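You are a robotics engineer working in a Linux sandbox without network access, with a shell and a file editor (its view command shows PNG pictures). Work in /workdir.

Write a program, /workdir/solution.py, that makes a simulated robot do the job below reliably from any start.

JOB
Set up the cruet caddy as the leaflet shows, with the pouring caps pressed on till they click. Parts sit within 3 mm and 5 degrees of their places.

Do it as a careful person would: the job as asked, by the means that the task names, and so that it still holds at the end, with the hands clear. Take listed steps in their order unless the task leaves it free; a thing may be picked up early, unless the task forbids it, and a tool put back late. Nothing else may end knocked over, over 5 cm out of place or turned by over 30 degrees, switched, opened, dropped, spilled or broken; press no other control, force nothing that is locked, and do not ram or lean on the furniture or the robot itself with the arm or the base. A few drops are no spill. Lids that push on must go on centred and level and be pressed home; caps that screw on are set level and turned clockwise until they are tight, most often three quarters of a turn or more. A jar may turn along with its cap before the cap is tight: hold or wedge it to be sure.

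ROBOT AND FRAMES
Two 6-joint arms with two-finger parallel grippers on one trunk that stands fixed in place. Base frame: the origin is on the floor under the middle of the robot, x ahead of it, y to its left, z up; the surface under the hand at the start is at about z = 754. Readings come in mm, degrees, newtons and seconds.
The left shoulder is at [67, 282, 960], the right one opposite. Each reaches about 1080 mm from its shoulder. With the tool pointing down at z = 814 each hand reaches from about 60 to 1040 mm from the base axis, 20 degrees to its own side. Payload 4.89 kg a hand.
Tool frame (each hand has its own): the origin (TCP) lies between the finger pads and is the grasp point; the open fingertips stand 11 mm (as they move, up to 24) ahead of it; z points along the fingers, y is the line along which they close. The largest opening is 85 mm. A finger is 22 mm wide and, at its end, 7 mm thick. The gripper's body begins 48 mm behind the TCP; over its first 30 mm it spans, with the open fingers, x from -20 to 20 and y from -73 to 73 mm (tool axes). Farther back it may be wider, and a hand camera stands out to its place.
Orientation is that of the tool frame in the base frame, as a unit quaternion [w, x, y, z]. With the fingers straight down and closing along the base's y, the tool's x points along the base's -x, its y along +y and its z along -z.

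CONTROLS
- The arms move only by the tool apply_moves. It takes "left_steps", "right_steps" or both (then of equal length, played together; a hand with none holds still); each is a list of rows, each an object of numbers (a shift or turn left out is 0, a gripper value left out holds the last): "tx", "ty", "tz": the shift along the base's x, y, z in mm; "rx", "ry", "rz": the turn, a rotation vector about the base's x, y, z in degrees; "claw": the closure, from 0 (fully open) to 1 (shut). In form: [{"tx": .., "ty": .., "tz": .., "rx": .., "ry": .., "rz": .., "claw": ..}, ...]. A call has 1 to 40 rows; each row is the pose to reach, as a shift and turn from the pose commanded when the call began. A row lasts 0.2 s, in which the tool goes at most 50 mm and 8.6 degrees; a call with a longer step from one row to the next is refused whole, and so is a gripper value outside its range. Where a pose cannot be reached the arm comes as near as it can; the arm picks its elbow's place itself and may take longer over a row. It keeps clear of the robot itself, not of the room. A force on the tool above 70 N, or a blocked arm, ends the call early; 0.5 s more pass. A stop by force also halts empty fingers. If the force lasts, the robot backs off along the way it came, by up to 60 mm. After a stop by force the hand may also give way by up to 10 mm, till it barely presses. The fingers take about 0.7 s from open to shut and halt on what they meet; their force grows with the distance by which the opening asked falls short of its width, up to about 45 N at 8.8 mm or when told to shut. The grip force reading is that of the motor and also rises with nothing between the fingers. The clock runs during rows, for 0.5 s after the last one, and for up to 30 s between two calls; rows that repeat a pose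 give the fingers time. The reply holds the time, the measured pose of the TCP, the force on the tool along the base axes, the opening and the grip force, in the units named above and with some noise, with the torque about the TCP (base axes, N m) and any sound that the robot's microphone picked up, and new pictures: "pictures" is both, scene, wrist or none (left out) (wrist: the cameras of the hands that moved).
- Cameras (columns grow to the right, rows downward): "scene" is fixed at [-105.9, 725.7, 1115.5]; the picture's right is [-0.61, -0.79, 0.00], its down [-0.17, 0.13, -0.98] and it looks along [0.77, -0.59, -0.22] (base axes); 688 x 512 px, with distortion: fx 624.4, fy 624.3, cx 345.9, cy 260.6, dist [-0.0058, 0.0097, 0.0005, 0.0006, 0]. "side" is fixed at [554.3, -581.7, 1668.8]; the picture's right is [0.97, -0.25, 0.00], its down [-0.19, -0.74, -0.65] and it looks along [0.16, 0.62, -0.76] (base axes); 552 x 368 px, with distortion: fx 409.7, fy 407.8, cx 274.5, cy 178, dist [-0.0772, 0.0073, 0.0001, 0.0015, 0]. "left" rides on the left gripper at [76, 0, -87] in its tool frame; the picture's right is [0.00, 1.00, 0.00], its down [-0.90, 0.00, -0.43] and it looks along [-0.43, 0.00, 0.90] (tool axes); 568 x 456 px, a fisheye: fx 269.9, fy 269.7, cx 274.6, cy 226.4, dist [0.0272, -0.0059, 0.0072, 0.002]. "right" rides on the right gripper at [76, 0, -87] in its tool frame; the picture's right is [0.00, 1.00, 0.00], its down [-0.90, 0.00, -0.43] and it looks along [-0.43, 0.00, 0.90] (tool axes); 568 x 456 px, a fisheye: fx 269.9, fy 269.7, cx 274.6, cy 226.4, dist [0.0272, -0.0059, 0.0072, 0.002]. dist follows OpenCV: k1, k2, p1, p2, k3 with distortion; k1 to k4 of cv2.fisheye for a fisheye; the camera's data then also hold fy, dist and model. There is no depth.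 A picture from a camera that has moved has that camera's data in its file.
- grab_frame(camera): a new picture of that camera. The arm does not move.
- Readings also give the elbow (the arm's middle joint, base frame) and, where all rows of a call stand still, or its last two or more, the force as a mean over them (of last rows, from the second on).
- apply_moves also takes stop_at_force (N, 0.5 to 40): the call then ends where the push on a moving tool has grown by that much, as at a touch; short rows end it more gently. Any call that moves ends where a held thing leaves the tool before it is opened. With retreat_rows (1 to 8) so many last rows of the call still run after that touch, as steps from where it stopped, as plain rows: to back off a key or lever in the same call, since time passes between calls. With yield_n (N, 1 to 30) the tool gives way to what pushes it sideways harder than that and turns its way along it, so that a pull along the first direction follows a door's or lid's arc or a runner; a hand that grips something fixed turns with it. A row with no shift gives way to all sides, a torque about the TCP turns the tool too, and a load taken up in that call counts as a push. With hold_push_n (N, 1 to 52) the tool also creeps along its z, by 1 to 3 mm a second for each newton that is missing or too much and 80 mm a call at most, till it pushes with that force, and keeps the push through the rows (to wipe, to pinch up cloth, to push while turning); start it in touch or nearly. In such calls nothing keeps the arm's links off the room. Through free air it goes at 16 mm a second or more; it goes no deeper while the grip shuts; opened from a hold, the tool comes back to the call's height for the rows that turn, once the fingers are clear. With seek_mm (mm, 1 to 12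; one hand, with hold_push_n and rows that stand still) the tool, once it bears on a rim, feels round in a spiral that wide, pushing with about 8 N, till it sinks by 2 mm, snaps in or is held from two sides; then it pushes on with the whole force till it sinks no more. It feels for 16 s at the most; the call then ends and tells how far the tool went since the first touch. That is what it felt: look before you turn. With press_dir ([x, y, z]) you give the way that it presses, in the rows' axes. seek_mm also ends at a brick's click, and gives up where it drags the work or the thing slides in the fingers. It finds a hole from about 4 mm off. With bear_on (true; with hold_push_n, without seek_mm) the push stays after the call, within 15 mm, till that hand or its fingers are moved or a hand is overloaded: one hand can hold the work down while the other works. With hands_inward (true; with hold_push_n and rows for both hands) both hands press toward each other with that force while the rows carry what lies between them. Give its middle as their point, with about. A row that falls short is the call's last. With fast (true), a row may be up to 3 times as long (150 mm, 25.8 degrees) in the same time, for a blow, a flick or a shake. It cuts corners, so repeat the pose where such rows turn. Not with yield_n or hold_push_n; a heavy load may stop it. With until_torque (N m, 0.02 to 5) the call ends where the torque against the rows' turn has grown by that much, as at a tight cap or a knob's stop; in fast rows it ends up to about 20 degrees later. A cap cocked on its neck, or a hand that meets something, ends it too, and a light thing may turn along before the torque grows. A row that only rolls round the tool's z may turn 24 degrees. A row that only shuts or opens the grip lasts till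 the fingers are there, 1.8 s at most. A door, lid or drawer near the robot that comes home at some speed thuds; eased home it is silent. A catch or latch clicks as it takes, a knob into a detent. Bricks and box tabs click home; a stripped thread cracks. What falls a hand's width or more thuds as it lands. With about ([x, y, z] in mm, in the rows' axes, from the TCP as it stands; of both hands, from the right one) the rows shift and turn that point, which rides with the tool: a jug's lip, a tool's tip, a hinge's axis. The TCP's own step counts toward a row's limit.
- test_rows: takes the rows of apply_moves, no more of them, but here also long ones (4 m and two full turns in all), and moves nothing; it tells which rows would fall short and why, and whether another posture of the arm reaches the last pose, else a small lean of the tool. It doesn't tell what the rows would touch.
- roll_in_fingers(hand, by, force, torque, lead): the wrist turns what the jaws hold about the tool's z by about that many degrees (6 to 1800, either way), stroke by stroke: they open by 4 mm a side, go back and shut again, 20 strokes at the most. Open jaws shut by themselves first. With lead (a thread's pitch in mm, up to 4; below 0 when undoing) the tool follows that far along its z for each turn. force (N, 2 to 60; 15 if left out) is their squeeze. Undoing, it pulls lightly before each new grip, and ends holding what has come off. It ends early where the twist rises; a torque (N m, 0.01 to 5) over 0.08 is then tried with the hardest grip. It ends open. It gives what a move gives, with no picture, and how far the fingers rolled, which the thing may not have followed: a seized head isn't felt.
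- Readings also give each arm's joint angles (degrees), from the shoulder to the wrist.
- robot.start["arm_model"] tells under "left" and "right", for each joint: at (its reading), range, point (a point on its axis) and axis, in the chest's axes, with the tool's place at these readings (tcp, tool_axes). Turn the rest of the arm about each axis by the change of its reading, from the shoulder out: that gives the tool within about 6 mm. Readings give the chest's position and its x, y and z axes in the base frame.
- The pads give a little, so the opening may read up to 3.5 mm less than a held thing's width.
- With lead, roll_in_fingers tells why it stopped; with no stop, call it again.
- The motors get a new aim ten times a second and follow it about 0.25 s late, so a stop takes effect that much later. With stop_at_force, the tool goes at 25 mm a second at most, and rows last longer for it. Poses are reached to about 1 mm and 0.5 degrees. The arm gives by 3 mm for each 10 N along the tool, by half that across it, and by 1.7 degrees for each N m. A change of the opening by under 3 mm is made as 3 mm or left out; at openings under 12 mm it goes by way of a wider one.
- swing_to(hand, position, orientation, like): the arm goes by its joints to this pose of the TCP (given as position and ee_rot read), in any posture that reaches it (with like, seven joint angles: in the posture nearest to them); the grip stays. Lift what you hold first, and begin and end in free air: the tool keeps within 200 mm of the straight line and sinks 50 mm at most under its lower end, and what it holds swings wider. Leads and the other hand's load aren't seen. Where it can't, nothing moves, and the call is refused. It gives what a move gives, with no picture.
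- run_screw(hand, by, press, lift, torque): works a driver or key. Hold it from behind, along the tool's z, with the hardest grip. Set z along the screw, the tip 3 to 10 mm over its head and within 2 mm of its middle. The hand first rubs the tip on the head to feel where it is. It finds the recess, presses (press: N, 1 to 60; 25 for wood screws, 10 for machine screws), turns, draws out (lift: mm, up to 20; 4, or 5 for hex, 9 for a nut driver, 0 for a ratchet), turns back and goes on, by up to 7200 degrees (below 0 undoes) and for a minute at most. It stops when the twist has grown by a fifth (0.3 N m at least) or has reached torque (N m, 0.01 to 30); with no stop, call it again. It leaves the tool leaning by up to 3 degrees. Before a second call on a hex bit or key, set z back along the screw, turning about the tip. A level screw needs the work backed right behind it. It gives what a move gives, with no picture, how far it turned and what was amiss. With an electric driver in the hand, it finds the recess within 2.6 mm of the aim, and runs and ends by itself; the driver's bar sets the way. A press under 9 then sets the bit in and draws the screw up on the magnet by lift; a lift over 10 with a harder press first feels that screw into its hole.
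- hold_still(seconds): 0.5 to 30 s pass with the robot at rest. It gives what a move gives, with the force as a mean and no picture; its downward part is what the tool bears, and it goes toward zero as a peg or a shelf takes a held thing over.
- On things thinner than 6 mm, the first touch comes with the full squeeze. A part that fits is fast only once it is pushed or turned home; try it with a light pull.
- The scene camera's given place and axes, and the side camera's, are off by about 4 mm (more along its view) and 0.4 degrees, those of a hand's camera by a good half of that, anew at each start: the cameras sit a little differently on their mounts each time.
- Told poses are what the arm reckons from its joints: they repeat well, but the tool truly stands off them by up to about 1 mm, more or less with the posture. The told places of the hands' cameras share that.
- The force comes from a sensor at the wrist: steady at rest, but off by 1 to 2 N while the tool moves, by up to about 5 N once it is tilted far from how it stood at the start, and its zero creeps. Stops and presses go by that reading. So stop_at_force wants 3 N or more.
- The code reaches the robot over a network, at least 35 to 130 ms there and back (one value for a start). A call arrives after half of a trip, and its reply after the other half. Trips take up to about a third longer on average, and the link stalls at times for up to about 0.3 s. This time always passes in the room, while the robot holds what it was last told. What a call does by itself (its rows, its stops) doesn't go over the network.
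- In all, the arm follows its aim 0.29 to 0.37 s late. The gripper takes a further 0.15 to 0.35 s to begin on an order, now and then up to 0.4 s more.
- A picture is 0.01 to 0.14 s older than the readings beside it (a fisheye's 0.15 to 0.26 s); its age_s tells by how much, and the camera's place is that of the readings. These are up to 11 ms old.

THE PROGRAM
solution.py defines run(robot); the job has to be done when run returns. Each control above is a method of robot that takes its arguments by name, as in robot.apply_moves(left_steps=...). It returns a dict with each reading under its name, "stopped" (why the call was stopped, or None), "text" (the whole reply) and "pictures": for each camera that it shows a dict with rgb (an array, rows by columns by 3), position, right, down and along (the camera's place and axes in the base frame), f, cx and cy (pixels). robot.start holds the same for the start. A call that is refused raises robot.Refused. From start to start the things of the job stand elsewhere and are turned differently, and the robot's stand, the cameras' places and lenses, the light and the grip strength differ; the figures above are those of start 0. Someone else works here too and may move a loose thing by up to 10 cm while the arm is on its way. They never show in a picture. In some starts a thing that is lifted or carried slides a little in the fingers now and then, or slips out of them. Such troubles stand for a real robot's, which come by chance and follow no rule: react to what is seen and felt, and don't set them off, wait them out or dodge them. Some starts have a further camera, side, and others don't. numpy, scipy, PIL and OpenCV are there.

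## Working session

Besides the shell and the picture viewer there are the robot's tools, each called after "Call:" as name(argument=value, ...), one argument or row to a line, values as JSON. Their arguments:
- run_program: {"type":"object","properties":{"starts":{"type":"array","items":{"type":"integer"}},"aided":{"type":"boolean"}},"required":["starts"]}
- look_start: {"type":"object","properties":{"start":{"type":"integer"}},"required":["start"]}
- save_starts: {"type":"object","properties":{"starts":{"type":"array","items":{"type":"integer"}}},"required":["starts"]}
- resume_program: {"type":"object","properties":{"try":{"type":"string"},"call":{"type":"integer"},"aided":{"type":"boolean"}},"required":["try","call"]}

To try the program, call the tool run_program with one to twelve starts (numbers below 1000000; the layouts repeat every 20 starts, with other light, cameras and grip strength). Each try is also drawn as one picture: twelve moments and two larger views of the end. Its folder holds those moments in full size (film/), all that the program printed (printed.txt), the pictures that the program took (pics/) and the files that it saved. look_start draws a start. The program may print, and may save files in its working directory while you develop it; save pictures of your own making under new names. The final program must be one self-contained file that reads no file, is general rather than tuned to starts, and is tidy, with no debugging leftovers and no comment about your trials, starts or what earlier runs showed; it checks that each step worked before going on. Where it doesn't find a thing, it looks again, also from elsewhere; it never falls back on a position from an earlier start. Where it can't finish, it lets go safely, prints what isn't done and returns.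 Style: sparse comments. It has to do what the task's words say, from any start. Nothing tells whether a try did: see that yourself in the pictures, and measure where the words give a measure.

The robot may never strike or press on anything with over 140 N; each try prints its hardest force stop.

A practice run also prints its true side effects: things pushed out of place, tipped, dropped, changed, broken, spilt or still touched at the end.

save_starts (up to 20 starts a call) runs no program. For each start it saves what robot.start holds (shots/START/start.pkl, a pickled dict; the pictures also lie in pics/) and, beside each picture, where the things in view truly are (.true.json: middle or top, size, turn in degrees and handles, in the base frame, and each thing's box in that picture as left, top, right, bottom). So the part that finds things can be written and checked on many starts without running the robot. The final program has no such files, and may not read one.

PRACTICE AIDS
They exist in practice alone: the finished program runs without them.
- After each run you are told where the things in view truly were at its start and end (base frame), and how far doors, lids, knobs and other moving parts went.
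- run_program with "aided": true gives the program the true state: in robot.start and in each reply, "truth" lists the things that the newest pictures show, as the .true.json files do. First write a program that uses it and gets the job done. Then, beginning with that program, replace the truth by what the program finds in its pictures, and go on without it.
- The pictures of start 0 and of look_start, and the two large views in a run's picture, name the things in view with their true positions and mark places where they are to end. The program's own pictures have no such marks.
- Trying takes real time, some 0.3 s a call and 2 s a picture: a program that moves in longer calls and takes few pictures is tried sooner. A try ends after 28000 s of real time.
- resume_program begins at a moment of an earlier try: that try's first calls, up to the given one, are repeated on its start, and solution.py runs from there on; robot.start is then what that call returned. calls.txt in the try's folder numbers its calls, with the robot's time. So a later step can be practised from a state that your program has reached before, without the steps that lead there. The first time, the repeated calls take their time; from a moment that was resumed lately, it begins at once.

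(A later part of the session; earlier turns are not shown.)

```bash
cd /workdir; cat src/p2_vision.py
```

```text
# ---------------------------------------------------------------- seeing

class Camera:
    """A hand camera. `fix` and `zoom` correct the place and the focal length that it is said to have."""

    def __init__(self):
        self.fix, self.zoom, self.mounts = np.eye(4), 1.0, []

    @property
    def mount(self):
        mean = np.mean(self.mounts, axis=0)
        return frame(*mean[:3, 3], *turn_of(mean))


class View:
    """One picture of a hand camera."""

    def __init__(self, camera, picture, tool, opening, load=()):
        self.camera, self.lens, self.opening, self.load = camera, picture, opening, load
        axes = np.c_[picture["right"], picture["down"], picture["along"]]
        self.told = frame(*picture["position"], *turn_of(axes))
        camera.mounts.append(inv(tool) @ self.told)
        self.image = cv2.GaussianBlur(np.asarray(picture["rgb"], np.float32), (0, 0), 0.7)
        middle = cv2.blur(self.image[60:260, 100:460], (1, 3))
        self.grain = max(0.8, np.median(norm(np.diff(middle, axis=1))))

    @property
    def pose(self):
        return self.told @ self.camera.fix

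    @property
    def eye(self):
        return self.pose[:3, 3]

    @property
    def tool(self):
        return self.told @ inv(self.camera.mount)

    def project(self, points):
        local, lens = apply(inv(self.pose), points), self.lens
        off = norm(local[..., :2]) + 1e-9
        bearing = np.minimum(np.arctan2(off, local[..., 2]), 1.5)
        scale = bearing * np.polyval([*lens["dist"][::-1], 1], bearing ** 2) * self.camera.zoom / off
        return local[..., :2] * scale[..., None] * (lens["f"], lens["fy"]) + (lens["cx"], lens["cy"])

    def shows(self, points, things, hand_margin=2.5):
        pixels, eye = self.project(points), self.eye
        seen = ((pixels > 6) & (pixels < np.subtract(self.image.shape[1::-1], 7))).all(1)
        seen &= norm(pixels - (self.lens["cx"], self.lens["cy"])) < 1.04 * self.lens["f"]
        hand = Thing("hand", hand_shape(round(self.opening), hand_margin), pose=self.tool)
        for thing in {thing.name: thing for thing in (hand, *self.load, *things)}.values():
            seen[seen] = ~thing.hides(points[seen], eye)
        return seen

    def tones(self):
        """Redness, blueness and lightness of each pixel, and those of the table."""
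        r, g, b = np.log(cv2.GaussianBlur(self.image, (0, 0), 0.7) + 8).transpose(2, 0, 1)
        tones = np.dstack([r - g, b - g, (r + g + b) / 3])
        some = tones[70:250:3, 50:500:3].reshape(-1, 3)
        bluish = some[:, 1] - some[:, 0]
        return tones, np.median(some[bluish >= min(0.1, np.percentile(bluish, 90))], axis=0)

    def has_colour(self, colour, pixels):
        tones, (table_red, table_blue, table_light) = self.tones
        red, blue, light = np.moveaxis(sample(tones, pixels), -1, 0)
        light = light - table_light
        if colour == "wood":
            return ramp(red - blue, 0.08, 0.2) * ramp(red, 0.55, 0.42) * ramp(red, -0.16, -0.08)
        if colour == "orange":
            return ramp(red, 0.25, 0.38) * ramp(red, 1.0, 0.85) * ramp(blue, -0.1, -0.25)
        if colour == "red":
            return ramp(red, 0.4, 0.6) * ramp(red + 0.3 * blue, 0.42, 0.6)
        if colour == "blue":
            return ramp(blue - table_blue, 0.1, 0.22)
        if colour == "green":
            return ramp(table_blue - blue, 0.03, 0.08) * ramp(-red - blue, 0.06, 0.14) * ramp(red, 0.04, -0.02)
        grey = ramp(np.hypot(red, blue), 0.36, 0.24)
        if colour == "white":
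            return grey * ramp(light + 2 * (red - blue - table_red + table_blue), 0.15, 0.4) * ramp(light, -0.3, 0)
        return ramp(light, -0.25, -0.5) * np.maximum(grey, ramp(light, -0.5, -0.8)) * ramp(red, 0.35, 0.2)

    def edge_offsets(self, pixels, normals, reach):
        """How far along each normal the likeliest edge lies, and its contrast over the grain."""
        steps = np.arange(-reach - 1, reach + 1.01, 0.5)
        line = pixels[:, None] + steps[:, None] * normals[:, None]
        aside = (normals[:, ::-1] * (1, -1))[:, None]
        strip = sum(sample(self.image, line + k * aside, cv2.INTER_CUBIC) for k in (-1, 0, 1)) / 3
        slope, steps = norm(strip[:, 2:] - strip[:, :-2]) / self.grain, steps[2:-2]
        before, here, after = slope[:, :-2], slope[:, 1:-1], slope[:, 2:]
        peaks = here * ((here >= before) & (here >= after))
        best = np.argmax(peaks / (peaks + 8) * np.exp(-0.5 * (steps / reach) ** 2), axis=1)
        at = np.arange(len(best)), best
        bend = before[at] - 2 * here[at] + after[at] - 1e-6
        return steps[best] + 0.25 * np.clip((before[at] - after[at]) / bend, -1, 1), peaks[at]

    def match(self, points, directions, reach):
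        """For edge points: pixels per mm of their motion, offset in pixels, weight, pixels per zoom."""
        pixels = self.project(points)
        along = (self.project(points + 0.1 * directions) - pixels) / 0.1
        normals = unit(along[:, ::-1] * (1, -1))
        offsets, contrast = self.edge_offsets(pixels, normals, reach)
        shifts = self.project(points[:, None] + 0.1 * np.eye(3)) - pixels[:, None]
        gains = (shifts * normals[:, None]).sum(2) / 0.1
        outward = ((pixels - (self.lens["cx"], self.lens["cy"])) * normals).sum(1)
        return Matches(points, gains, offsets, ramp(contrast, 1.8, 5), np.minimum(norm(along), 1), outward)


Matches = collections.namedtuple("Matches", "points gains offsets contrast length outward")


def sample(image, pixels, how=cv2.INTER_LINEAR):
    grid = np.asarray(pixels, np.float32).reshape(-1, pixels.shape[-2], 2)
    out = cv2.remap(image, grid, None, how, borderMode=cv2.BORDER_REPLICATE)
    return out.reshape(pixels.shape[:-1] + image.shape[2:])


def visible_edges(thing, view, others):
    """Points and directions of the edges that the view shows, in the thing's frame."""
    points, directions, outward = thing.shape.edges(apply(inv(thing.pose), view.eye))
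    seen = view.shows(apply(thing.pose, points + 0.4 * outward), [thing, *others])
    return points[seen], directions[seen]


def match_edges(pose, edges, view, reach):
    return view.match(apply(pose, edges[0]), edges[1] @ pose[:3, :3].T, reach)


def motion_rows(found, pivot):
    """Pixels that each match moves per mm and degree of a motion in the pivot's axes."""
    turning = np.radians(np.cross(found.points - pivot[:3, 3], found.gains))
    return np.c_[found.gains @ pivot[:3, :3], turning @ pivot[:3, :3]]


def robust_step(rows, offsets, weights, scale, slack, so_far):
    """Least squares that ignores outliers, with a prior of the given slack about zero."""
    prior, step = np.asarray(slack, float) ** -2, np.zeros(len(slack))
    for width in (4, 2, 1.4, 1, 1, 1):
        weighted = rows.T * weights / (1 + ((offsets - rows @ step) / (scale * width)) ** 2)
        step = np.linalg.solve(weighted @ rows + np.diag(prior), weighted @ offsets - prior * so_far)
    return step


ON_TABLE = (20, 20, 0.3, 0.02, 0.02, 20)
FREE = (5, 5, 5, 8, 8, 8)
DICE = np.random.default_rng(0)
CELL = 4.0
COARSE, FINE = (7, 5, 3, 2, 2), (3, 2, 1.5)


def fit(thing, views, others=(), slack=ON_TABLE, reaches=COARSE, pivot=None):
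    """The thing moved so that its edges lie on those in the pictures."""
    pivot = frame(*thing.centre) if pivot is None else pivot
    motion, now = np.zeros(6), thing
    for k, reach in enumerate(reaches):
        if k % 3 == 0:
            shown = [(visible_edges(now, view, others), view) for view in views]
        found = [match_edges(now.pose, edges, view, reach) for edges, view in shown if len(edges[0])]
        if not found:
            break
        found = Matches(*map(np.concatenate, zip(*found)))
        motion += robust_step(motion_rows(found, pivot), found.offsets, found.contrast * found.length,
                              reach / 4, slack, motion)
        now = thing.at(pivot @ frame(*motion) @ inv(pivot) @ thing.pose)
    if thing.shape.round:
        return now.at(now.pose @ frame(rz=-yaw_of(inv(thing.pose) @ now.pose)))
    return now


def evidence(thing, view, others):
    """How much of the thing's edges the view should show, the share that it does, and that of its colour."""
    edges = visible_edges(thing, view, others)
    skin = thing.skin[::1 + len(thing.shape.skin) // 400]
    skin = skin[view.shows(skin + unit(view.eye - skin), [thing, *others])]
    if len(edges[0]) < 8 or len(skin) < 4:
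        return 0.0, 0.0, 0.0
    found = match_edges(thing.pose, edges, view, 2.5)
    hits = ramp(found.contrast, 0, 0.5) * ramp(np.abs(found.offsets), 2.2, 0.7)
    colour = view.has_colour(thing.colour, view.project(skin + 2 * unit(thing.centre - skin))).mean()
    holders = [view.tool[:3, 3]] + [other.centre for other in others if other.shape is CADDY]
    if thing.shape is CRUET and norm(holders - thing.centre).min() < 80:
        colour = max(colour, 0.5)  # its glaze mirrors what is close by
    return found.length.sum(), np.average(hits, weights=found.length + 1e-9), colour


def borne_out(thing, views, others):
    """How much of the thing's edges the pictures bear out, and what share that is."""
    amount, edges, colour = np.array([evidence(thing, view, others) for view in views]).T
    borne = (amount * edges * ramp(colour, 0.1, 0.6)).sum()
    return borne / len(views), borne / (amount.sum() + 3)


def likeness(thing, views, others=()):
    return borne_out(thing, views, others)[1]


def as_sighted(thing, view, others):
    """The thing's shape with its edges just where this view shows them, so that small changes stand out."""
    points, directions, outward = thing.shape.edges(apply(inv(thing.pose), view.eye))
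    found = match_edges(thing.pose, (points, directions), view, 2.5)
    clear = view.shows(apply(thing.pose, points + 0.4 * outward), [thing, *others]) & (found.contrast > 0.3)
    shifts = (found.gains * (found.offsets / norm(found.gains) ** 2)[:, None]) @ thing.pose[:3, :3]
    shape = copy.copy(thing.shape)
    shape.edges = lambda eye: np.array([points + shifts, directions, outward - shifts / 0.4])[:, clear]
    return shape


def outline(shape, stance):
    """Height, points and directions of the edges that stand out most from above in a stance."""
    eye = np.array([0.0, 0.01, 1e5])
    local_eye = apply(inv(stance), eye)
    points, directions, outward = shape.edges(local_eye)
    seen = ~shape.hides(points + 0.4 * outward, local_eye)
    points, directions = apply(stance, points[seen]), directions[seen] @ stance[:3, :3].T
    level = np.abs(directions[:, 2]) < 0.3
    points, directions = points[level], directions[level]
    together = np.abs(points[:, 2] - points[:, 2:]) < 1.5
    counts = together.sum(1)
    rank = -points[:, 2] if shape is LEAFLET else points[:, 2] + 1000 * (counts > 0.85 * counts.max())
    chosen = together[np.argmax(rank)]
    return points[chosen, 2].mean(), points[chosen, :2], directions[chosen, :2]


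def plan_view(views, colour, xs, ys, z, others):
    """The pictures laid over each other on a level plane: the colour's share and the edges' direction."""
    grid = np.dstack([*np.meshgrid(xs, ys), np.full((len(ys), len(xs)), z)])
    total, count = np.zeros(grid.shape, np.float32), np.zeros(grid.shape[:2], np.float32)
    for view in views:
        coarse = grid[2::4, 2::4]
        seen = view.shows(coarse.reshape(-1, 3), others, 4.0).reshape(coarse.shape[:2])
        weight = cv2.resize(np.float32(seen * (300 / norm(coarse - view.eye)) ** 2), count.shape[::-1])
        pixels = view.project(grid)
        flat = sample(view.image, pixels)
        gx, gy = (cv2.Sobel(flat, -1, *order) / 8 for order in ((1, 0), (0, 1)))
        xx, yy, xy = (gx * gx).sum(2), (gy * gy).sum(2), (gx * gy).sum(2)
        power = xx + yy + (3 * view.grain) ** 2
        layers = np.dstack([view.has_colour(colour, pixels), (yy - xx) / power, -2 * xy / power])
        total += weight[..., None] * layers
        count += weight
    return total / (count[..., None] + 0.03)


def proposals(thing, stance, views, area, others, count=6, cell=2.5):
    """Poses at which the thing's colour and its outline in that stance show in the plan view."""
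    z, points, directions = outline(thing.shape, stance)
    half = int(norm(points).max() / cell) + 6
    xs, ys = (np.arange(low - half * cell, high + half * cell, cell) for low, high in area)
    plan = plan_view(views, thing.colour, xs, ys, z, others)
    colour, edges = np.ascontiguousarray(plan[..., 0]), cv2.GaussianBlur(plan[..., 1:], (0, 0), 0.8)
    if thing.shape is LEAFLET:
        yaws = np.arange(-135, -45, 1.5)
    elif thing.shape.round:
        yaws = [0] if abs(stance[2, 2]) > 0.99 else np.arange(0, 360, 10)
    else:
        yaws = np.arange(0, 180, 3 if half > 28 else 5)
    scores = []
    for yaw in yaws:
        spin = frame(rz=yaw)[:2, :2]
        cells, (dx, dy) = np.int32(np.round(points @ spin.T / cell)) + half, spin @ directions.T
        lines = np.zeros((2 * half + 1, 2 * half + 1, 2), np.float32)
        np.add.at(lines, (cells[:, 1], cells[:, 0]), np.c_[dx * dx - dy * dy, 2 * dx * dy] / len(dx))
        if thing.shape is LEAFLET:
            cells = cells + np.int32(np.round(3 * spin[:, 1]))
        face = cv2.fillConvexPoly(np.zeros(lines.shape[:2], np.float32), cv2.convexHull(cells), 1)
        scores.append(cv2.matchTemplate(colour, face / face.sum(), cv2.TM_CCORR)
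                      * (0.1 + cv2.matchTemplate(edges, lines, cv2.TM_CCORR)))
    best, best_yaw = np.max(scores, 0), np.argmax(scores, 0)
    floor = max(0.02, 0.35 * best.max())
    for _ in range(count):
        row, col = np.unravel_index(np.argmax(best), best.shape)
        if best[row, col] < floor:
            return
        yield frame(xs[col + half], ys[row + half], rz=yaws[best_yaw[row, col]]) @ stance
        cv2.circle(best, (int(col), int(row)), max(6, half // 2), 0, -1)


def look_alikes(thing):
    """The poses that give the thing much the same outline."""
    yaws = {CADDY: (0, 90, 180, 270), LONG_DIVIDER: (0, 180)}.get(thing.shape, (0,))
    shifts = (-8, 0, 8) if thing.shape is CADDY else (0,)
    return [thing.at(thing.pose @ frame(rz=yaw) @ frame(y=shift)) for yaw in yaws for shift in shifts]


def search(thing, stance, views, area, others, slack=ON_TABLE):
    """The best likeness of the thing in that stance within the area, and the thing at that pose."""
    best = 0.0, None
    for pose in proposals(thing, stance, views, area, others):
        near = sorted(views, key=lambda view: norm(view.eye - pose[:3, 3]))[:6]
        for guess in look_alikes(thing.at(pose)):
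            guess = fit(guess, near, others, slack, (18, 12) + COARSE if thing.shape is LEAFLET else COARSE)
            score = likeness(guess, near, others)
            if score > best[0] and clearance(0.4 * guess.skin + 0.6 * guess.centre, others, 0) > -1:
                best = score, guess
    return best


def backed_by(things, points, eye):
    """Whether the eye sees one of the things in the direction of each point."""
    return np.any([np.zeros(len(points), bool)] + [thing.hides(2 * points - eye, eye) for thing in things], axis=0)


def decoys(colour, things):
    return [thing for thing in things if thing.colour in (colour, "wood") or thing.shape is LEAFLET]


def overlap(thing, view, others):
    """From 0 to 1, how well the thing's silhouette and the patch of its colour cover each other."""
    steps = np.linspace(-1.5, 1.5, 48) * thing.shape.radius
    ray = unit(thing.centre - view.eye)
    side = unit(np.cross(ray, view.pose[:3, 0]))
    screen = (thing.centre + steps[:, None, None] * side + steps[:, None] * np.cross(ray, side)).reshape(-1, 3)
    inside, colour = backed_by([thing], screen, view.eye), view.has_colour(thing.colour, view.project(screen))
    seen = view.shows(screen, others) & (inside | ~backed_by(decoys(thing.colour, others), screen, view.eye))
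    return (np.minimum(inside, colour)[seen].sum() + 5) / (np.maximum(inside, colour)[seen].sum() + 10)


def marks_shown(thing, views, others):
    """From -1 to 1, whether the thing is lighter and darker where it should be."""
    contrasts = [0.0]
    for view in views if thing.shape in MARKS else ():
        pairs = apply(thing.pose, np.array(MARKS[thing.shape]))
        seen = view.shows(pairs.reshape(-1, 3), [thing, *others]).reshape(-1, 2).all(1)
        contrast = sample(view.tones[0], view.project(pairs))[seen, :, 2] @ (1, -1)
        if thing.shape is POT:
            contrast = 4 * np.abs(contrast) - 0.22  # either wall of an inner corner may be the darker one
        contrasts += list(contrast)
    return np.tanh(np.mean(contrasts) / 0.15)


def new_edges(view, others):
    """For each pixel, from 0 to 1, how near it is to an edge that no known thing accounts for."""
    edges = cv2.Canny(np.uint8(view.image), 12 * view.grain, 24 * view.grain)
    for other in others:
        for col, row in view.project(apply(other.pose, visible_edges(other, view, others)[0])):
            cv2.circle(edges, (round(col), round(row)), 3, 0, -1)
    return 1 / (1 + (cv2.distanceTransform(~edges, cv2.DIST_L2, 3) / 4) ** 2)


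def clouds(colour, views, axes, others):
    """For each cell of a grid, how well the views agree on the colour there, and on a new edge."""
    xs, ys, zs = axes
    colours = np.array([plan_view(views, colour, xs, ys, z, others)[..., 0] for z in zs]).T ** 2
    cells, edges = np.nonzero(colours > 0.03), np.zeros_like(colours)
    points = np.c_[xs[cells[0]], ys[cells[1]], zs[cells[2]]]
    for view in views:
        colours[cells] *= 1 - backed_by(decoys(colour, others), points, view.eye) / (len(views) + 1)
        printed = backed_by([other for other in others if other.shape in (LEAFLET, SIGN)], points, view.eye)
        edges[cells] += ~printed * map_coordinates(new_edges(view, others).T, view.project(points).T, order=0)
    return colours + 1e-3, (edges / len(views)) ** 3 + 1e-3


def climb(shape, points, cloud, corner, count, crowd=2000):
    """Poses of any kind that put these points of the shape into the cloud, found by random hill climbing."""
    odds = np.float64(cloud).ravel() ** 3
    points = DICE.choice(points - shape.centre, 120)
    turns, scores = Rotation.from_quat(DICE.normal(size=(crowd, 4))).as_matrix(), np.zeros(crowd)
    seeds = np.unravel_index(DICE.choice(odds.size, crowd, p=odds / odds.sum()), cloud.shape)
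    centres = CELL * np.c_[seeds] - turns @ points[0] / 2
    for step in np.geomspace(8, 0.7, 150):
        new_centres = centres + DICE.normal(0, step, (crowd, 3))
        new_turns = Rotation.from_rotvec(DICE.normal(0, step / 25, (crowd, 3))).as_matrix() @ turns
        spots = (new_turns @ points.T + new_centres[..., None]) / CELL
        new_scores = map_coordinates(cloud, spots.transpose(1, 0, 2), order=1).mean(1)
        better = new_scores > scores
        centres[better], turns[better], scores[better] = new_centres[better], new_turns[better], new_scores[better]
    spreads = (turns * shape.size @ turns.transpose(0, 2, 1)).reshape(-1, 9)
    for _ in range(count):
        best = np.argmax(scores)
        yield frame(*corner + centres[best], *turn_of(turns[best])) @ frame(*-shape.centre)
        scores[np.hypot(norm(centres - centres[best]), norm(spreads - spreads[best]) / 2) < shape.radius / 5] -= 1


def search_fallen(thing, views, area, table, others, hints):
    """Like search, for a thing that may lie any way up and on top of others."""
    def rated(pose):
        near = sorted(views, key=lambda view: norm(view.eye - pose[:3, 3]))[:5]
        guess = fit(thing.at(pose), near, others, FREE)
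        amount, score = borne_out(guess, near, others)
        cover = np.mean([overlap(guess, view, others) for view in near])
        sunk = min(clearance(guess.skin, others, 0), guess.skin[:, 2].min() - table)
        rank = (score + 0.25 * np.log(amount + 10) + 0.5 * cover + 0.2 * marks_shown(guess, near, others)
                - 0.3 * ramp(sunk, -3, -15))
        return rank, score - 0.2 * ramp(cover, 0.5, 0.3), guess

    axes = [np.arange(low - 60, high + 60, CELL) for low, high in area] + [np.arange(table, table + 150, CELL)]
    shape, corner = thing.shape, np.array([axis[0] for axis in axes])
    colours, edges = clouds(thing.colour, views, axes, others)
    best = max(map(rated, hints), key=first, default=(-np.inf,))
    off_middle = np.hypot(*np.ix_(*(axis - axis.mean() for axis in axes[:2])))[..., None] / shape.radius
    for spread in (np.inf, 2.5, 1.5):
        window = 1 / (1 + (off_middle / spread) ** 6)
        poses = [*climb(shape, 0.95 * shape.skin + 0.05 * shape.centre, colours * window, corner, 36),
                 *climb(shape, shape.creases[:, 0], edges * window, corner, 20)]
        best = max(best, *map(rated, poses), key=first)
        for turn in np.tile(Rotation.create_group("O").as_rotvec(degrees=True), (3, 1)):
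            pose, middle = best[2].pose, best[2].skin.mean(0)
            poses = [pose, moved(pose, turn=pose[:3, :3] @ turn, about=middle),
                     moved(pose, DICE.normal(0, 7, 3), DICE.normal(0, 25, 3), middle)]
            best = max(best, *(rated(moved(pose, *DICE.normal(0, 3, (2, 3)), middle)) for pose in poses), key=first)
        if best[1] > 0.8:
            break
    return best[1:]


PAD_EDGES = np.array([row for s in (-1, 1) for row in (
    [((x, s * 42.6, 10), (1, 0, 0)) for x in range(-8, 9, 2)]
    + [((-10.5, s * 42.6, z), (0, 0, 1)) for z in range(-20, 8, 3)]
    + [((9.5, s * y, 10), (0, 1, 0)) for y in (44.5, 45.5, 46.5, 47.5)])], float).transpose(1, 0, 2)


def calibrate(camera, views, things=()):
    """Corrects the camera by its own open fingers and by things seen from several sides."""
    slack = [3] * 3 + [0.4] * 3 + [0.2] + [9, 9, 9, 0.05, 0.05, 9] * len(things)
    total = np.zeros(len(slack))
    views = [view for view in views if view.camera is camera]
    for reach in (8, 6, 4, 3, 2, 2, 1.5):
        blocks = []
        for view, k in itertools.product(views, range(-1, len(things))):
            if k < 0:
                found = match_edges(view.tool, PAD_EDGES, view, reach * (2 if reach > 4 else 1))
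            else:
                edges = visible_edges(things[k], view, things[:k] + things[k + 1:])
                if not len(edges[0]):
                    continue
                found = match_edges(things[k].pose, edges, view, reach)
            rows = np.zeros((len(found.points), len(slack)))
            rows[:, :6], rows[:, 6] = -motion_rows(found, view.pose), found.outward / 100
            if k >= 0:
                rows[:, 7 + 6 * k:13 + 6 * k] = motion_rows(found, frame(*things[k].centre))
            blocks.append((rows, found.offsets, found.contrast * found.length))
        step = robust_step(*map(np.concatenate, zip(*blocks)), reach / 4, slack, total)
        total += step
        camera.fix, camera.zoom = camera.fix @ frame(*step[:6]), camera.zoom + step[6] / 100
        things = [thing.at(moved(thing.pose, motion[:3], motion[3:], thing.centre))
                  for thing, motion in zip(things, step[7:].reshape(-1, 6))]
    return things
```

```bash
cd /workdir; cat src/p3_arm.py; sed -n 1,330p src/p4_job.py
```

```text
# ---------------------------------------------------------------- arms

DOWN = frame(ry=180)
OPEN = 85.0
FIRM, GENTLE = 10.0, 3.2  # how far under a thing's width the jaws are told to shut
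FULL_SPAN = 803.0
BALL = unit(np.array([step for step in itertools.product((-1, 0, 1), repeat=3) if any(step)], float))


class Trouble(Exception):
    """A step did not go as it should."""


def between(a, b, part, spin=None):
    """A pose on the way from a to b, turning about the vertical by spin."""
    change = b @ inv(a)
    spin = yaw_of(change) if spin is None else spin
    lean = turn_of(frame(rz=-spin) @ change)
    pose = frame(rz=spin * part) @ frame(0, 0, 0, *(lean * part)) @ a
    pose[:3, 3] = a[:3, 3] + (b[:3, 3] - a[:3, 3]) * part
    return pose


def wide(grasp):
    return min(OPEN, grasp.width + 16)


def loose(grasp):
    return min(OPEN, max(13, grasp.width + 8))


class Arm:
    def __init__(self, robot, name):
        self.robot, self.name, self.side = robot, name, 1 if name == "left" else -1
        self.reply = robot.start
        self.shoulder = np.add(robot.start["chest position"], robot.start["arm_model"][name]["point"][0])
        self.camera = Camera()
        self.held = None  # a Thing with its pose in the tool frame
        self.sighted = None  # its shape as the hand's camera saw it when it was taken
        self.source = None  # the pose from which it was taken
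        self.grasp = None
        self.clicked = False

    @property
    def pose(self):
        w, x, y, z = self.reply[f"{self.name}_ee_rot"]
        return frame(*self.reply[f"{self.name}_position"], *Rotation.from_quat([x, y, z, w]).as_rotvec(degrees=True))

    @property
    def opening(self):
        return self.reply[f"{self.name}_grip_width"]

    @property
    def force(self):
        return np.array(self.reply.get(f"{self.name}_mean force") or self.reply[f"{self.name}_contact_force"])

    @property
    def grip_force(self):
        return self.reply[f"{self.name}_gripper_force"]

    @property
    def holds(self):
        width = self.grasp.width
        return self.grip_force > 1 and -min(4, width / 2) < self.opening - width < 3

    @property
    def hand(self):
        return Thing("other hand", hand_shape(round(self.opening), 2.5), pose=self.pose)

    def check_load(self):
        if not self.holds:
            raise Trouble(f"the {self.held.name} has slipped out")

    def load(self, tool):
        return [self.held.at(tool @ self.held.pose)] if self.held else []

    def posture(self, tool):
        """The span from shoulder to wrist, the bearing of the arm and the roll of the last joint."""
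        wrist = tool[:3, 3] - 242 * tool[:3, 2] - self.shoulder
        bearing = np.arctan2(wrist[1], wrist[0]) + self.side * np.arcsin(min(1, 134 / norm(wrist[:2])))
        ahead = np.array([np.cos(bearing), np.sin(bearing), 0])
        link = np.cross(tool[:3, 2], np.cross(UP, ahead))
        joint = wrist - 100 * unit(link)
        roll = np.arctan2(-link @ tool[:3, 1], -link @ tool[:3, 0]) if norm(link) > 0.4 else np.pi
        return np.hypot(joint @ ahead, joint[2]), np.degrees(bearing), np.degrees(roll)

    def reaches(self, tool):
        span, _, roll = self.posture(tool)
        return 210 < span <= FULL_SPAN and abs(roll) < 166

    def within_reach(self, tool):
        inward = unit((self.shoulder - tool[:3, 3]) * (1, 1, 0))
        for _ in range(150):
            if self.posture(tool)[0] <= FULL_SPAN:
                break
            tool = moved(tool, 3 * inward)
        return tool

    def body(self, tool, opening):
        """Points on the hand and the wrist."""
        bearing = np.radians(self.posture(tool)[1])
        aside = np.array([-np.sin(bearing), np.cos(bearing), 0])
        wrist = tool[:3, 3] - 242 * tool[:3, 2]
        joint = wrist - 100 * unit(np.cross(tool[:3, 2], aside))
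        balls = np.array([wrist, joint, joint + 67 * self.side * aside, joint + 134 * self.side * aside])
        return np.vstack([apply(tool, hand_shape(round(opening)).skin), *(balls[:, None] + 65 * BALL)])

    def line(self, start, end, step=44.0, turn=7.6):
        """Poses from start to end, easing in and out, turning the way that the last joint allows."""
        (_, bearing, roll), (_, new_bearing, new_roll) = self.posture(start), self.posture(end)
        spin = yaw_of(end @ inv(start))
        spin += 360 * round((new_roll - roll + new_bearing - bearing - spin) / 360)
        sweep = np.hypot(spin, norm(turn_of(frame(rz=-spin) @ end @ inv(start))))
        count = int(max(norm(end[:3, 3] - start[:3, 3]) / step, sweep / turn)) + 3
        for rows in (count, 2 * count):
            speeds = np.minimum(np.minimum(np.arange(rows) + 1, rows - np.arange(rows)), 3)
            poses = [between(start, end, part, spin) for part in np.cumsum(speeds) / speeds.sum()]
            if all(self.posture(pose)[0] < FULL_SPAN + 6 for pose in poses):
                return poses
        return [self.within_reach(pose) for pose in poses]

    def drive(self, poses, opening=None, **options):
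        """Runs through the poses; tells whether it got to the end."""
        base = self.pose
        for done in range(0, len(poses), 40):
            rows = []
            for pose in poses[done:done + 40]:
                values = np.r_[pose[:3, 3] - base[:3, 3], turn_of(pose @ inv(base))]
                rows.append(dict(zip(("tx", "ty", "tz", "rx", "ry", "rz"), values.tolist())))
                if opening is not None:
                    rows[-1]["claw"] = float(np.clip(1 - opening / OPEN, 0, 1))
            try:
                self.reply = self.robot.apply_moves(**{f"{self.name}_steps": rows}, **options)
            except self.robot.Refused as refusal:
                raise Trouble(f"a move was refused: {refusal}") from None
            self.clicked |= any(sound in str(self.reply.get("heard")) for sound in ("snap", "click"))
            if self.reply["stopped"]:
                return False
            base = pose
        return True

    def follow(self, poses, opening=None, **options):
        if not self.drive(poses, opening, **options) or norm(self.pose[:3, 3] - poses[-1][:3, 3]) > 12:
            raise Trouble(f"the {self.name} arm fell short: {self.reply['stopped']}")

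    def go(self, end, step=30.0):
        self.follow(self.line(self.pose, end, step))

    def lift(self, by, step=12.0):
        self.go(self.within_reach(raised(self.pose, by)), step)

    def feel(self, direction, legs, force=6):
        """Moves by legs of (distance, mm a row) until something pushes back; tells whether it did."""
        ways = [0.0]
        for way, step in legs:
            if way > ways[-1]:
                ways += list(np.linspace(ways[-1], way, 2 + int((way - ways[-1]) / step))[1:])
        return not self.drive([moved(self.pose, way * direction) for way in ways[1:]], stop_at_force=force)

    def grip(self, opening):
        self.drive([self.pose] * 4, opening)

    def pinch(self, grasp):
        """Shuts on the grasp no harder than it allows; tells whether the jaws hold something that wide."""
        self.grasp, opening = grasp, grasp.width
        # Jaws that run into card dent it, so they first shut only till they touch.
        while grasp.squeeze == GENTLE and opening > grasp.width - 4:
            opening -= 1
            self.grip(wide(grasp))
            self.grip(opening)
            if self.grip_force > 0.25:
                break
        self.grip(opening - grasp.squeeze)
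        return self.holds

    def release(self):
        self.held = None
        self.grip(max(loose(self.grasp), self.opening + 8))
        self.go(self.within_reach(self.pose @ frame(z=-self.grasp.headroom)), 12)

    def look(self):
        self.drive([self.pose], pictures="wrist")
        return View(self.camera, self.reply["pictures"][self.name], self.pose, self.opening, self.load(self.pose))


# ---------------------------------------------------------------- the leaflet's parts and their grasps

Part = collections.namedtuple("Part", "shape colour host place mouth play")
Pinch = collections.namedtuple("Pinch", "point across width depth squeeze cost", defaults=[FIRM, 0.0])
Grasp = collections.namedtuple("Grasp", "tool width squeeze cost headroom")
Plan = collections.namedtuple("Plan", "cost arm grasp start goal")
NO_PLAN = Plan(np.inf, None, None, None, None)
X, Y, Z = (1, 0, 0), (0, 1, 0), (0, 0, 1)

# In the leaflet's order. A place is in the host's frame; the mouth is the height over it at which
# the part enters, and the play is the room that it has there.
PARTS = {
    "long divider": Part(LONG_DIVIDER, "wood", "caddy", frame(0, -9.5, FLOOR), 38, 0.9),
    "short divider": Part(SHORT_DIVIDER, "wood", "caddy", frame(-14, -9.5, FLOOR, rz=90), 38, 0.9),
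    "number sign": Part(SIGN, "wood", "caddy", frame(0, 70, FLOOR), 38, 0.9),
    "vinegar cruet": Part(CRUET, "white", "caddy", frame(-48, -43.5, FLOOR), 52, 3),
    "soy cruet": Part(CRUET, "black", "caddy", frame(-48, 24.5, FLOOR), 52, 3),
    "blue cap": Part(CAP, "blue", "vinegar cruet", frame(z=90), 10, 1.3),
    "red cap": Part(CAP, "red", "soy cruet", frame(z=90), 10, 1.3),
    "chilli pot": Part(POT, "green", "caddy", frame(34, -43.5, FLOOR), 52, 3),
    "wipes carton": Part(CARTON, "orange", "caddy", frame(34, 24.5, FLOOR), 52, 3),
    "pot lid": Part(LID, "green", "chilli pot", frame(z=53), 7, 1.1),
}
PLATES = (LONG_DIVIDER, SHORT_DIVIDER, SIGN)
PAD = np.array(list(itertools.product(spaced(-11, 11, 1), [0], spaced(-30, 0, 1))))
SPARE = 15.0  # the cost of the pinches that are meant for things that have fallen over
MAKESHIFT = 300.0  # and of those that only serve to fish a thing out


def spare_pinches(*xs):
    return [Pinch((x, 0, 26), across, width, depth, cost=SPARE)
            for x in xs for across, width, depth in ((Y, 6, 12), (Z, 52, 2.5), (Z, 52, 9))]


PINCHES = {
    LONG_DIVIDER: [Pinch((3, 0, 35), Y, 6, 17), *spare_pinches(-69, -44, 12, 44, 69)],
    SHORT_DIVIDER: [Pinch((18, 0, 35), Y, 6, 17), *spare_pinches(-56, -28, 28, 56)],
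    SIGN: [Pinch((0, 0, 120), Y, 8, 21), Pinch((34, 0, 25), Y, 8, 16, cost=SPARE), Pinch((34, 0, 70), Y, 8, 16, cost=SPARE)],
    CRUET: [Pinch((0, 0, 60), Y, 49, 6), Pinch((0, 0, 25), Y, 49, 12, cost=SPARE)],
    CAP: [Pinch((0, 0, 10), Y, 34, 7.5), Pinch((0, 0, 8), Y, 34, 11, cost=SPARE),
          Pinch((0, 0, 22), Y, 8, 2, cost=MAKESHIFT)],
    POT: [Pinch((0, 24.3, 50), Y, 4, 9), Pinch((37.3, 0, 50), X, 4, 9), Pinch((0, 0, 57), X, 78, 3, cost=40),
          Pinch((0, 0, 20), Y, 52, 10, cost=SPARE), Pinch((0, 0, 20), X, 78, 10, cost=40)],
    CARTON: [Pinch((0, 0, 69), X, 80, 6, GENTLE), Pinch((0, 0, 60), Y, 50, 10, GENTLE),
             Pinch((0, 0, 25), X, 80, 6, GENTLE, SPARE), Pinch((0, 0, 25), Y, 50, 6, GENTLE, SPARE)],
    LID: [*(Pinch((0, 0, 22), tuple(frame(rz=yaw)[:3, 0]), 21, 7) for yaw in range(0, 180, 30)),
          Pinch((0, 0, 9), Y, 52, 8, cost=SPARE), Pinch((0, 0, 9), X, 78, 8, cost=40)],
}


def symmetries(shape):
    step = 15 if shape.round else 360 if shape is LONG_DIVIDER else 180
    return [frame(rz=yaw) for yaw in range(0, 360, step)]


@functools.lru_cache(None)
def grasps(shape):
    """The ways to hold a shape: the tool's pose in its frame, and how far back the fingers are clear of it."""
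    found = []
    for pinch, swing, flip in itertools.product(PINCHES[shape], range(0, 360, 15), (1, -1)):
        across = flip * np.array(pinch.across, float)
        along = frame(0, 0, 0, *(across * swing))[:3, :3] @ (np.array(X) if across[2] else -UP)
        corner = 11 * min(abs(np.sin(np.radians(swing))), abs(np.cos(np.radians(swing))))
        tool = np.eye(4)
        tool[:3] = np.c_[np.cross(across, along), across, along,
                         pinch.point + along * (pinch.depth - corner - fingertip(pinch.width))]
        skin = apply(inv(tool), shape.skin)
        headroom = fingertip(pinch.width) - skin[np.abs(skin[:, 0]) < 25, 2].min() + 12
        grasp = Grasp(tool, pinch.width, pinch.squeeze, pinch.cost, headroom)
        pad = apply(tool, PAD + (0, -50, fingertip(pinch.width)))
        contact = shape.hides(pad, apply(tool, np.array([0, 1e5, 0]))).sum()
        gap = shape.distance(apply(tool, hand_shape(round(loose(grasp))).skin)).min()
        usable = swing == 0 if pinch.cost == MAKESHIFT else contact > 90 and gap > 2
        if usable:
            found.append(grasp)
    return found


def grasps_for(thing, mouth, lean):
    """The grasps that can put the thing at its pose with the hand leaning by less than so much."""
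    return [grasp for grasp in grasps(thing.shape)
            if angle((thing.pose @ grasp.tool)[:3, 2], -UP) < lean and not (mouth and grasp.cost == MAKESHIFT)]


def gap_between(giving, taking, twin):
    """How near two hands come to each other while one takes a thing from the other."""
    gap, theirs = 12, twin @ taking.tool
    for ours, widths in ((giving.width, (taking.width, wide(taking))), (loose(giving), (taking.width,))):
        hand = Thing("hand", hand_shape(round(ours)), pose=giving.tool)
        for width, way in itertools.product(widths, (0, 20 * giving.tool[:3, 2], -20 * theirs[:3, 2])):
            gap = clearance(apply(theirs, hand_shape(round(width)).skin) + way, [hand], gap)
            if gap < 3:
                return 0
    return gap


def nearest_twin(shape, goal, pose):
    """Of the poses in which the shape looks as at the goal, the one turned least from this pose."""
    yaw = yaw_of(inv(goal) @ pose)
    step = 360 / len(symmetries(shape))
    return goal @ frame(rz=yaw if shape.round else step * round(yaw / step))


def tipping_arc(length, gap):
    """Where the fingertips go, seen from the foot of a wall, to push a flat plate to it and up on its edge.

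    They push a little too far all the way, which keeps the plate on them: first the wall gives, then the arm.
    """
    corners = [frame(length + ahead, 0, 4.5, ry=10) for ahead in range(gap + 20, 0, -4)]
    for tilt in np.linspace(0, 90, 31):
        sine, cosine, reach = np.sin(np.radians(tilt)), np.cos(np.radians(tilt)), length - 3 * ramp(tilt, 45, 70)
        foot = 4 * sine - 4 - 10 * ramp(tilt, 0, 45)
        corners.append(frame(foot + reach * cosine, 0, 4.5 * cosine + reach * sine, ry=10 - tilt / 9))
    return [corner @ frame(11) for corner in corners]


def is_at(thing, goal, beside, turned):
    goal = nearest_twin(thing.shape, goal, thing.pose)
    off = thing.centre - thing.at(goal).centre
    return norm(off[:2]) < beside and abs(off[2]) < 4 and norm(turn_of(inv(goal) @ thing.pose)) < turned


# ---------------------------------------------------------------- the job

WORK_AREA = ((330, 1150), (-620, 620))
SURVEY = {"left": [(480, 140, -25, 0), (740, 150, -15, 8), (740, 420, -10, 5), (500, 420, 15, 0)],
          "right": [(480, -100, 25, 0), (780, -90, 20, 8), (800, -340, 0, 8), (480, -370, -15, 0)]}
SURVEY_HEIGHT = 335
PARKING = {"left": (400, 500), "right": (400, -500)}
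MIDDLE = (550, 0)
ANY_HEIGHT = (20, 20, 20, 0.02, 0.02, 20)
CLOSE_UP = (20, 20, 1, 0.02, 0.02, 20)
SEATED = (5, 5, 0.02, 0.01, 0.01, 5)
ASKEW = (5, 5, 3, 0.5, 0.5, 0.5)
IN_HAND = (0.25,) * 6
SURE, POSSIBLE = 0.55, 0.3
SPIRAL = np.array(sorted(itertools.product(range(-2, 3), repeat=2), key=lambda step: np.hypot(*step))[:21], float)
MOST_LEAN = 72
SPREAD = 60  # the opening with which two fingertips slide and tip the sign
TRIES = 10


class Job:
    def __init__(self, robot):
        self.arms = [Arm(robot, "right"), Arm(robot, "left")]
        self.table = 754.0  # as the task gives it, until the cameras have measured it
        self.things = {name: Thing(name, part.shape, part.colour) for name, part in PARTS.items()}
        self.lost = set(PARTS)
        self.just_found = set()
        self.handled = set()
        self.placed = set()
        self.tries = collections.Counter()
        self.misses = []  # widths and poses of the tool with which a grasp has failed

    # -------- what stands where

    def others(self, *names):
        away = {*names, *self.lost, *(arm.held.name for arm in self.arms if arm.held)}
        return [thing for name, thing in self.things.items() if name not in away]

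    def goal(self, name):
        return self.things[PARTS[name].host].pose @ PARTS[name].place

    def seated(self, name, beside=9.0, turned=12.0):
        known = name not in self.lost and self.things[PARTS[name].host].pose is not None
        return known and is_at(self.things[name], self.goal(name), beside, turned)

    def done(self, name):
        return name in self.placed and self.seated(name, 2.4, 4.0)

    def riders(self, host):
        return [thing.name for thing in self.others()
                if thing.name in PARTS and PARTS[thing.name].host == host and self.seated(thing.name)]

    def stack(self, name):
        return [name] + [above for rider in self.riders(name) for above in self.stack(rider)]

    def note(self, thing):
        """Keeps a thing's new pose, and moves what it bears along."""
        for rider in map(self.things.get, self.riders(thing.name)):
            self.note(rider.at(thing.pose @ inv(self.things[thing.name].pose) @ rider.pose))
        self.things[thing.name] = thing
        self.lost.discard(thing.name)

    def lose(self, name):
        self.lost.add(name)
        return Trouble(f"the {name} is not where it was")

    def room(self, points, things, enough=25.0):
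        return min(clearance(points, things, enough), points[:, 2].min() - self.table + 6)

    # -------- moving about

    def other(self, arm):
        return self.arms[arm is self.arms[0]]

    def park(self, arm):
        parking = frame(*PARKING[arm.name], self.table + SURVEY_HEIGHT) @ DOWN
        if norm(arm.pose[:3, 3] - parking[:3, 3]) > 30:
            self.travel(arm, parking)

    def sweep(self, arm, tool, opening):
        return np.vstack([arm.body(tool, opening)] + [thing.skin for thing in arm.load(tool)])

    def travel(self, arm, end):
        """Up, across and down, over all that stands on the table."""
        start, things = arm.pose, self.others()
        step, opening = (30, arm.opening) if arm.held else (44, OPEN)
        lowest = [self.sweep(arm, pose, opening)[:, 2].min() - self.table for pose in (start, end)]
        ways = []
        for height in range(135, 340, 25):
            up, over = (arm.within_reach(raised(pose, max(0, height - low))) for pose, low in zip((start, end), lowest))
            across = arm.line(up, over, step)
            ways.append((min(self.room(self.sweep(arm, pose, opening), things) for pose in across), up, across))
            if ways[-1][0] >= 24:
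                break
        _, up, across = max(ways, key=lambda way: way[0])
        if norm(across[-1][:3, 3] - end[:3, 3]) > 1:
            across += arm.line(across[-1], end, step)
        if norm(up[:3, 3] - start[:3, 3]) > 1:
            arm.go(up, step)
        arm.follow(across, None if arm.held else OPEN)

    def viewpoint(self, arm, target, yaw, lean, distance):
        """A clear pose from which the hand's camera looks at the target."""
        bearing = np.degrees(np.arctan2(*(target - arm.shoulder)[1::-1]))
        tool = frame(*target, rz=bearing + yaw) @ frame(ry=-lean) @ DOWN
        for distance in np.arange(distance, 520, 20):
            pose = arm.within_reach(tool @ frame(0.2 * distance - 76, 0, 87 - 0.98 * distance))
            if self.room(self.sweep(arm, pose, OPEN), self.others()) >= 20:
                break
        return pose

    def look_at(self, arm, target, sides):
        """Pictures of the target from sides given as (yaw, lean, distance)."""
        self.park(self.other(arm))
        views = []
        for side in sides[::1 if arm.posture(arm.pose)[2] < 0 else -1]:
            self.travel(arm, self.viewpoint(arm, target, *side))
            views.append(arm.look())
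        return views

    def survey(self, aside=0):
        views = []
        for arm in self.arms:
            self.park(self.other(arm))
            for x, y, yaw, lean in SURVEY[arm.name]:
                spot = frame(x - 40 * aside, y + 45 * aside * arm.side, self.table + SURVEY_HEIGHT,
                             rz=yaw + 35 * aside * arm.side)
                self.travel(arm, arm.within_reach(spot @ frame(ry=-lean) @ DOWN))
                views.append(arm.look())
        return views

    # -------- finding

    def get_to_know_the_table(self):
        for arm in self.arms:
            arm.lift(self.table + SURVEY_HEIGHT - arm.pose[2, 3], 30)
        views, caddy = [], Thing("caddy", CADDY, "wood")
        for aside in (0, 1, -1):
            views += self.survey(aside)
            for arm in self.arms:
                calibrate(arm.camera, views)
            score, found = search(caddy, frame(z=self.table), views, WORK_AREA, [], ANY_HEIGHT)
            LOG('caddy', score, found and found.pose)
            if score > 0.7:
                break
        if score < POSSIBLE:
            raise Trouble("the caddy is nowhere to be seen")
        self.table = found.pose[2, 3]
        self.things["caddy"] = caddy = found
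        _, leaflet = search(Thing("leaflet", LEAFLET, "white"), raised(LEAFLET_LEAN, self.table), views,
                            WORK_AREA, [caddy], CLOSE_UP)
        if leaflet:
            self.note(leaflet)
            self.note(Thing("easel", EASEL, pose=leaflet.pose @ inv(LEAFLET_LEAN)))
        heights = []
        for arm in self.arms[::-1]:
            close = self.look_at(arm, caddy.centre, [(-80, 0, 270), (0, 30, 310), (80, 0, 270)])
            caddy, = calibrate(arm.camera, views + close, [caddy])
            heights.append(caddy.pose[2, 3])
            LOG('calib', arm.name, arm.camera.fix, arm.camera.zoom, caddy.pose, likeness(caddy, close))
        self.table = np.mean(heights)
        self.note(caddy)
        for name in sorted(PARTS, key=lambda name: -PARTS[name].shape.radius):
            score, found = self.standing(name, views, WORK_AREA)
            if score >= POSSIBLE:
                self.note_found(found)
        self.just_found.clear()

    def note_found(self, thing):
        self.note(thing)
        self.just_found.add(thing.name)
        rest = f"rest of the {thing.name}"
        if thing.shape in PLATES and thing.name not in self.handled and not self.seated(thing.name):
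            self.note(Thing(rest, rest_shape(thing.shape), "black", thing.pose))

    def standing(self, name, views, area):
        """The likeness and the pose of what is most like the thing standing in the area."""
        thing, others = self.things[name], self.others(*self.stack(name))
        if thing.shape in PLATES:
            others = [other for other in others if not other.name.startswith("rest")]
        score, found = search(thing, frame(z=self.table + REST_FLOOR * (thing.shape in PLATES)), views, area, others)
        LOG('standing', name, score, found and found.pose)
        return score, found

    def anyhow(self, name, views, area, hint=None):
        """The same for the thing in any pose."""
        score, found = self.standing(name, views, area)
        if name in PARTS:
            hints = [guess.pose for guess in (found, hint) if guess]
            hints += [self.goal(name)] if PARTS[name].host not in self.lost else []
            score, found = search_fallen(self.things[name], views, area, self.table, self.others(*self.stack(name)), hints)
            LOG('anyhow', name, score, found.centre - self.table * UP, angle(found.pose[:3, 2], UP))
            if angle(found.pose[:3, 2], UP) < 150 / found.shape.radius:
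                level = found.at(frame(*found.centre, rz=yaw_of(found.pose)) @ frame(*-found.shape.centre))
                found = fit(level, views, self.others(name), CLOSE_UP, FINE)
        return score, found

    def look_round(self, thing, distance, reach):
        name, spot = thing.name, thing.centre
        anew = wrap(120 * self.tries[name]) / 5
        sides = [(yaw + anew, lean, distance) for yaw, lean in ((-80, 15), (0, 25), (80, 15))]
        views = self.look_at(self.arms[int(spot[1] > 0)], np.r_[spot[:2], self.table + 20], sides)
        for other in self.others(name):
            if other.name in PARTS and not self.seated(other.name) and norm((other.centre - spot)[:2]) < reach + 70:
                self.follow_nudge(other, views)
        return self.anyhow(name, views, [(middle - reach, middle + reach) for middle in spot[:2]], thing)
```

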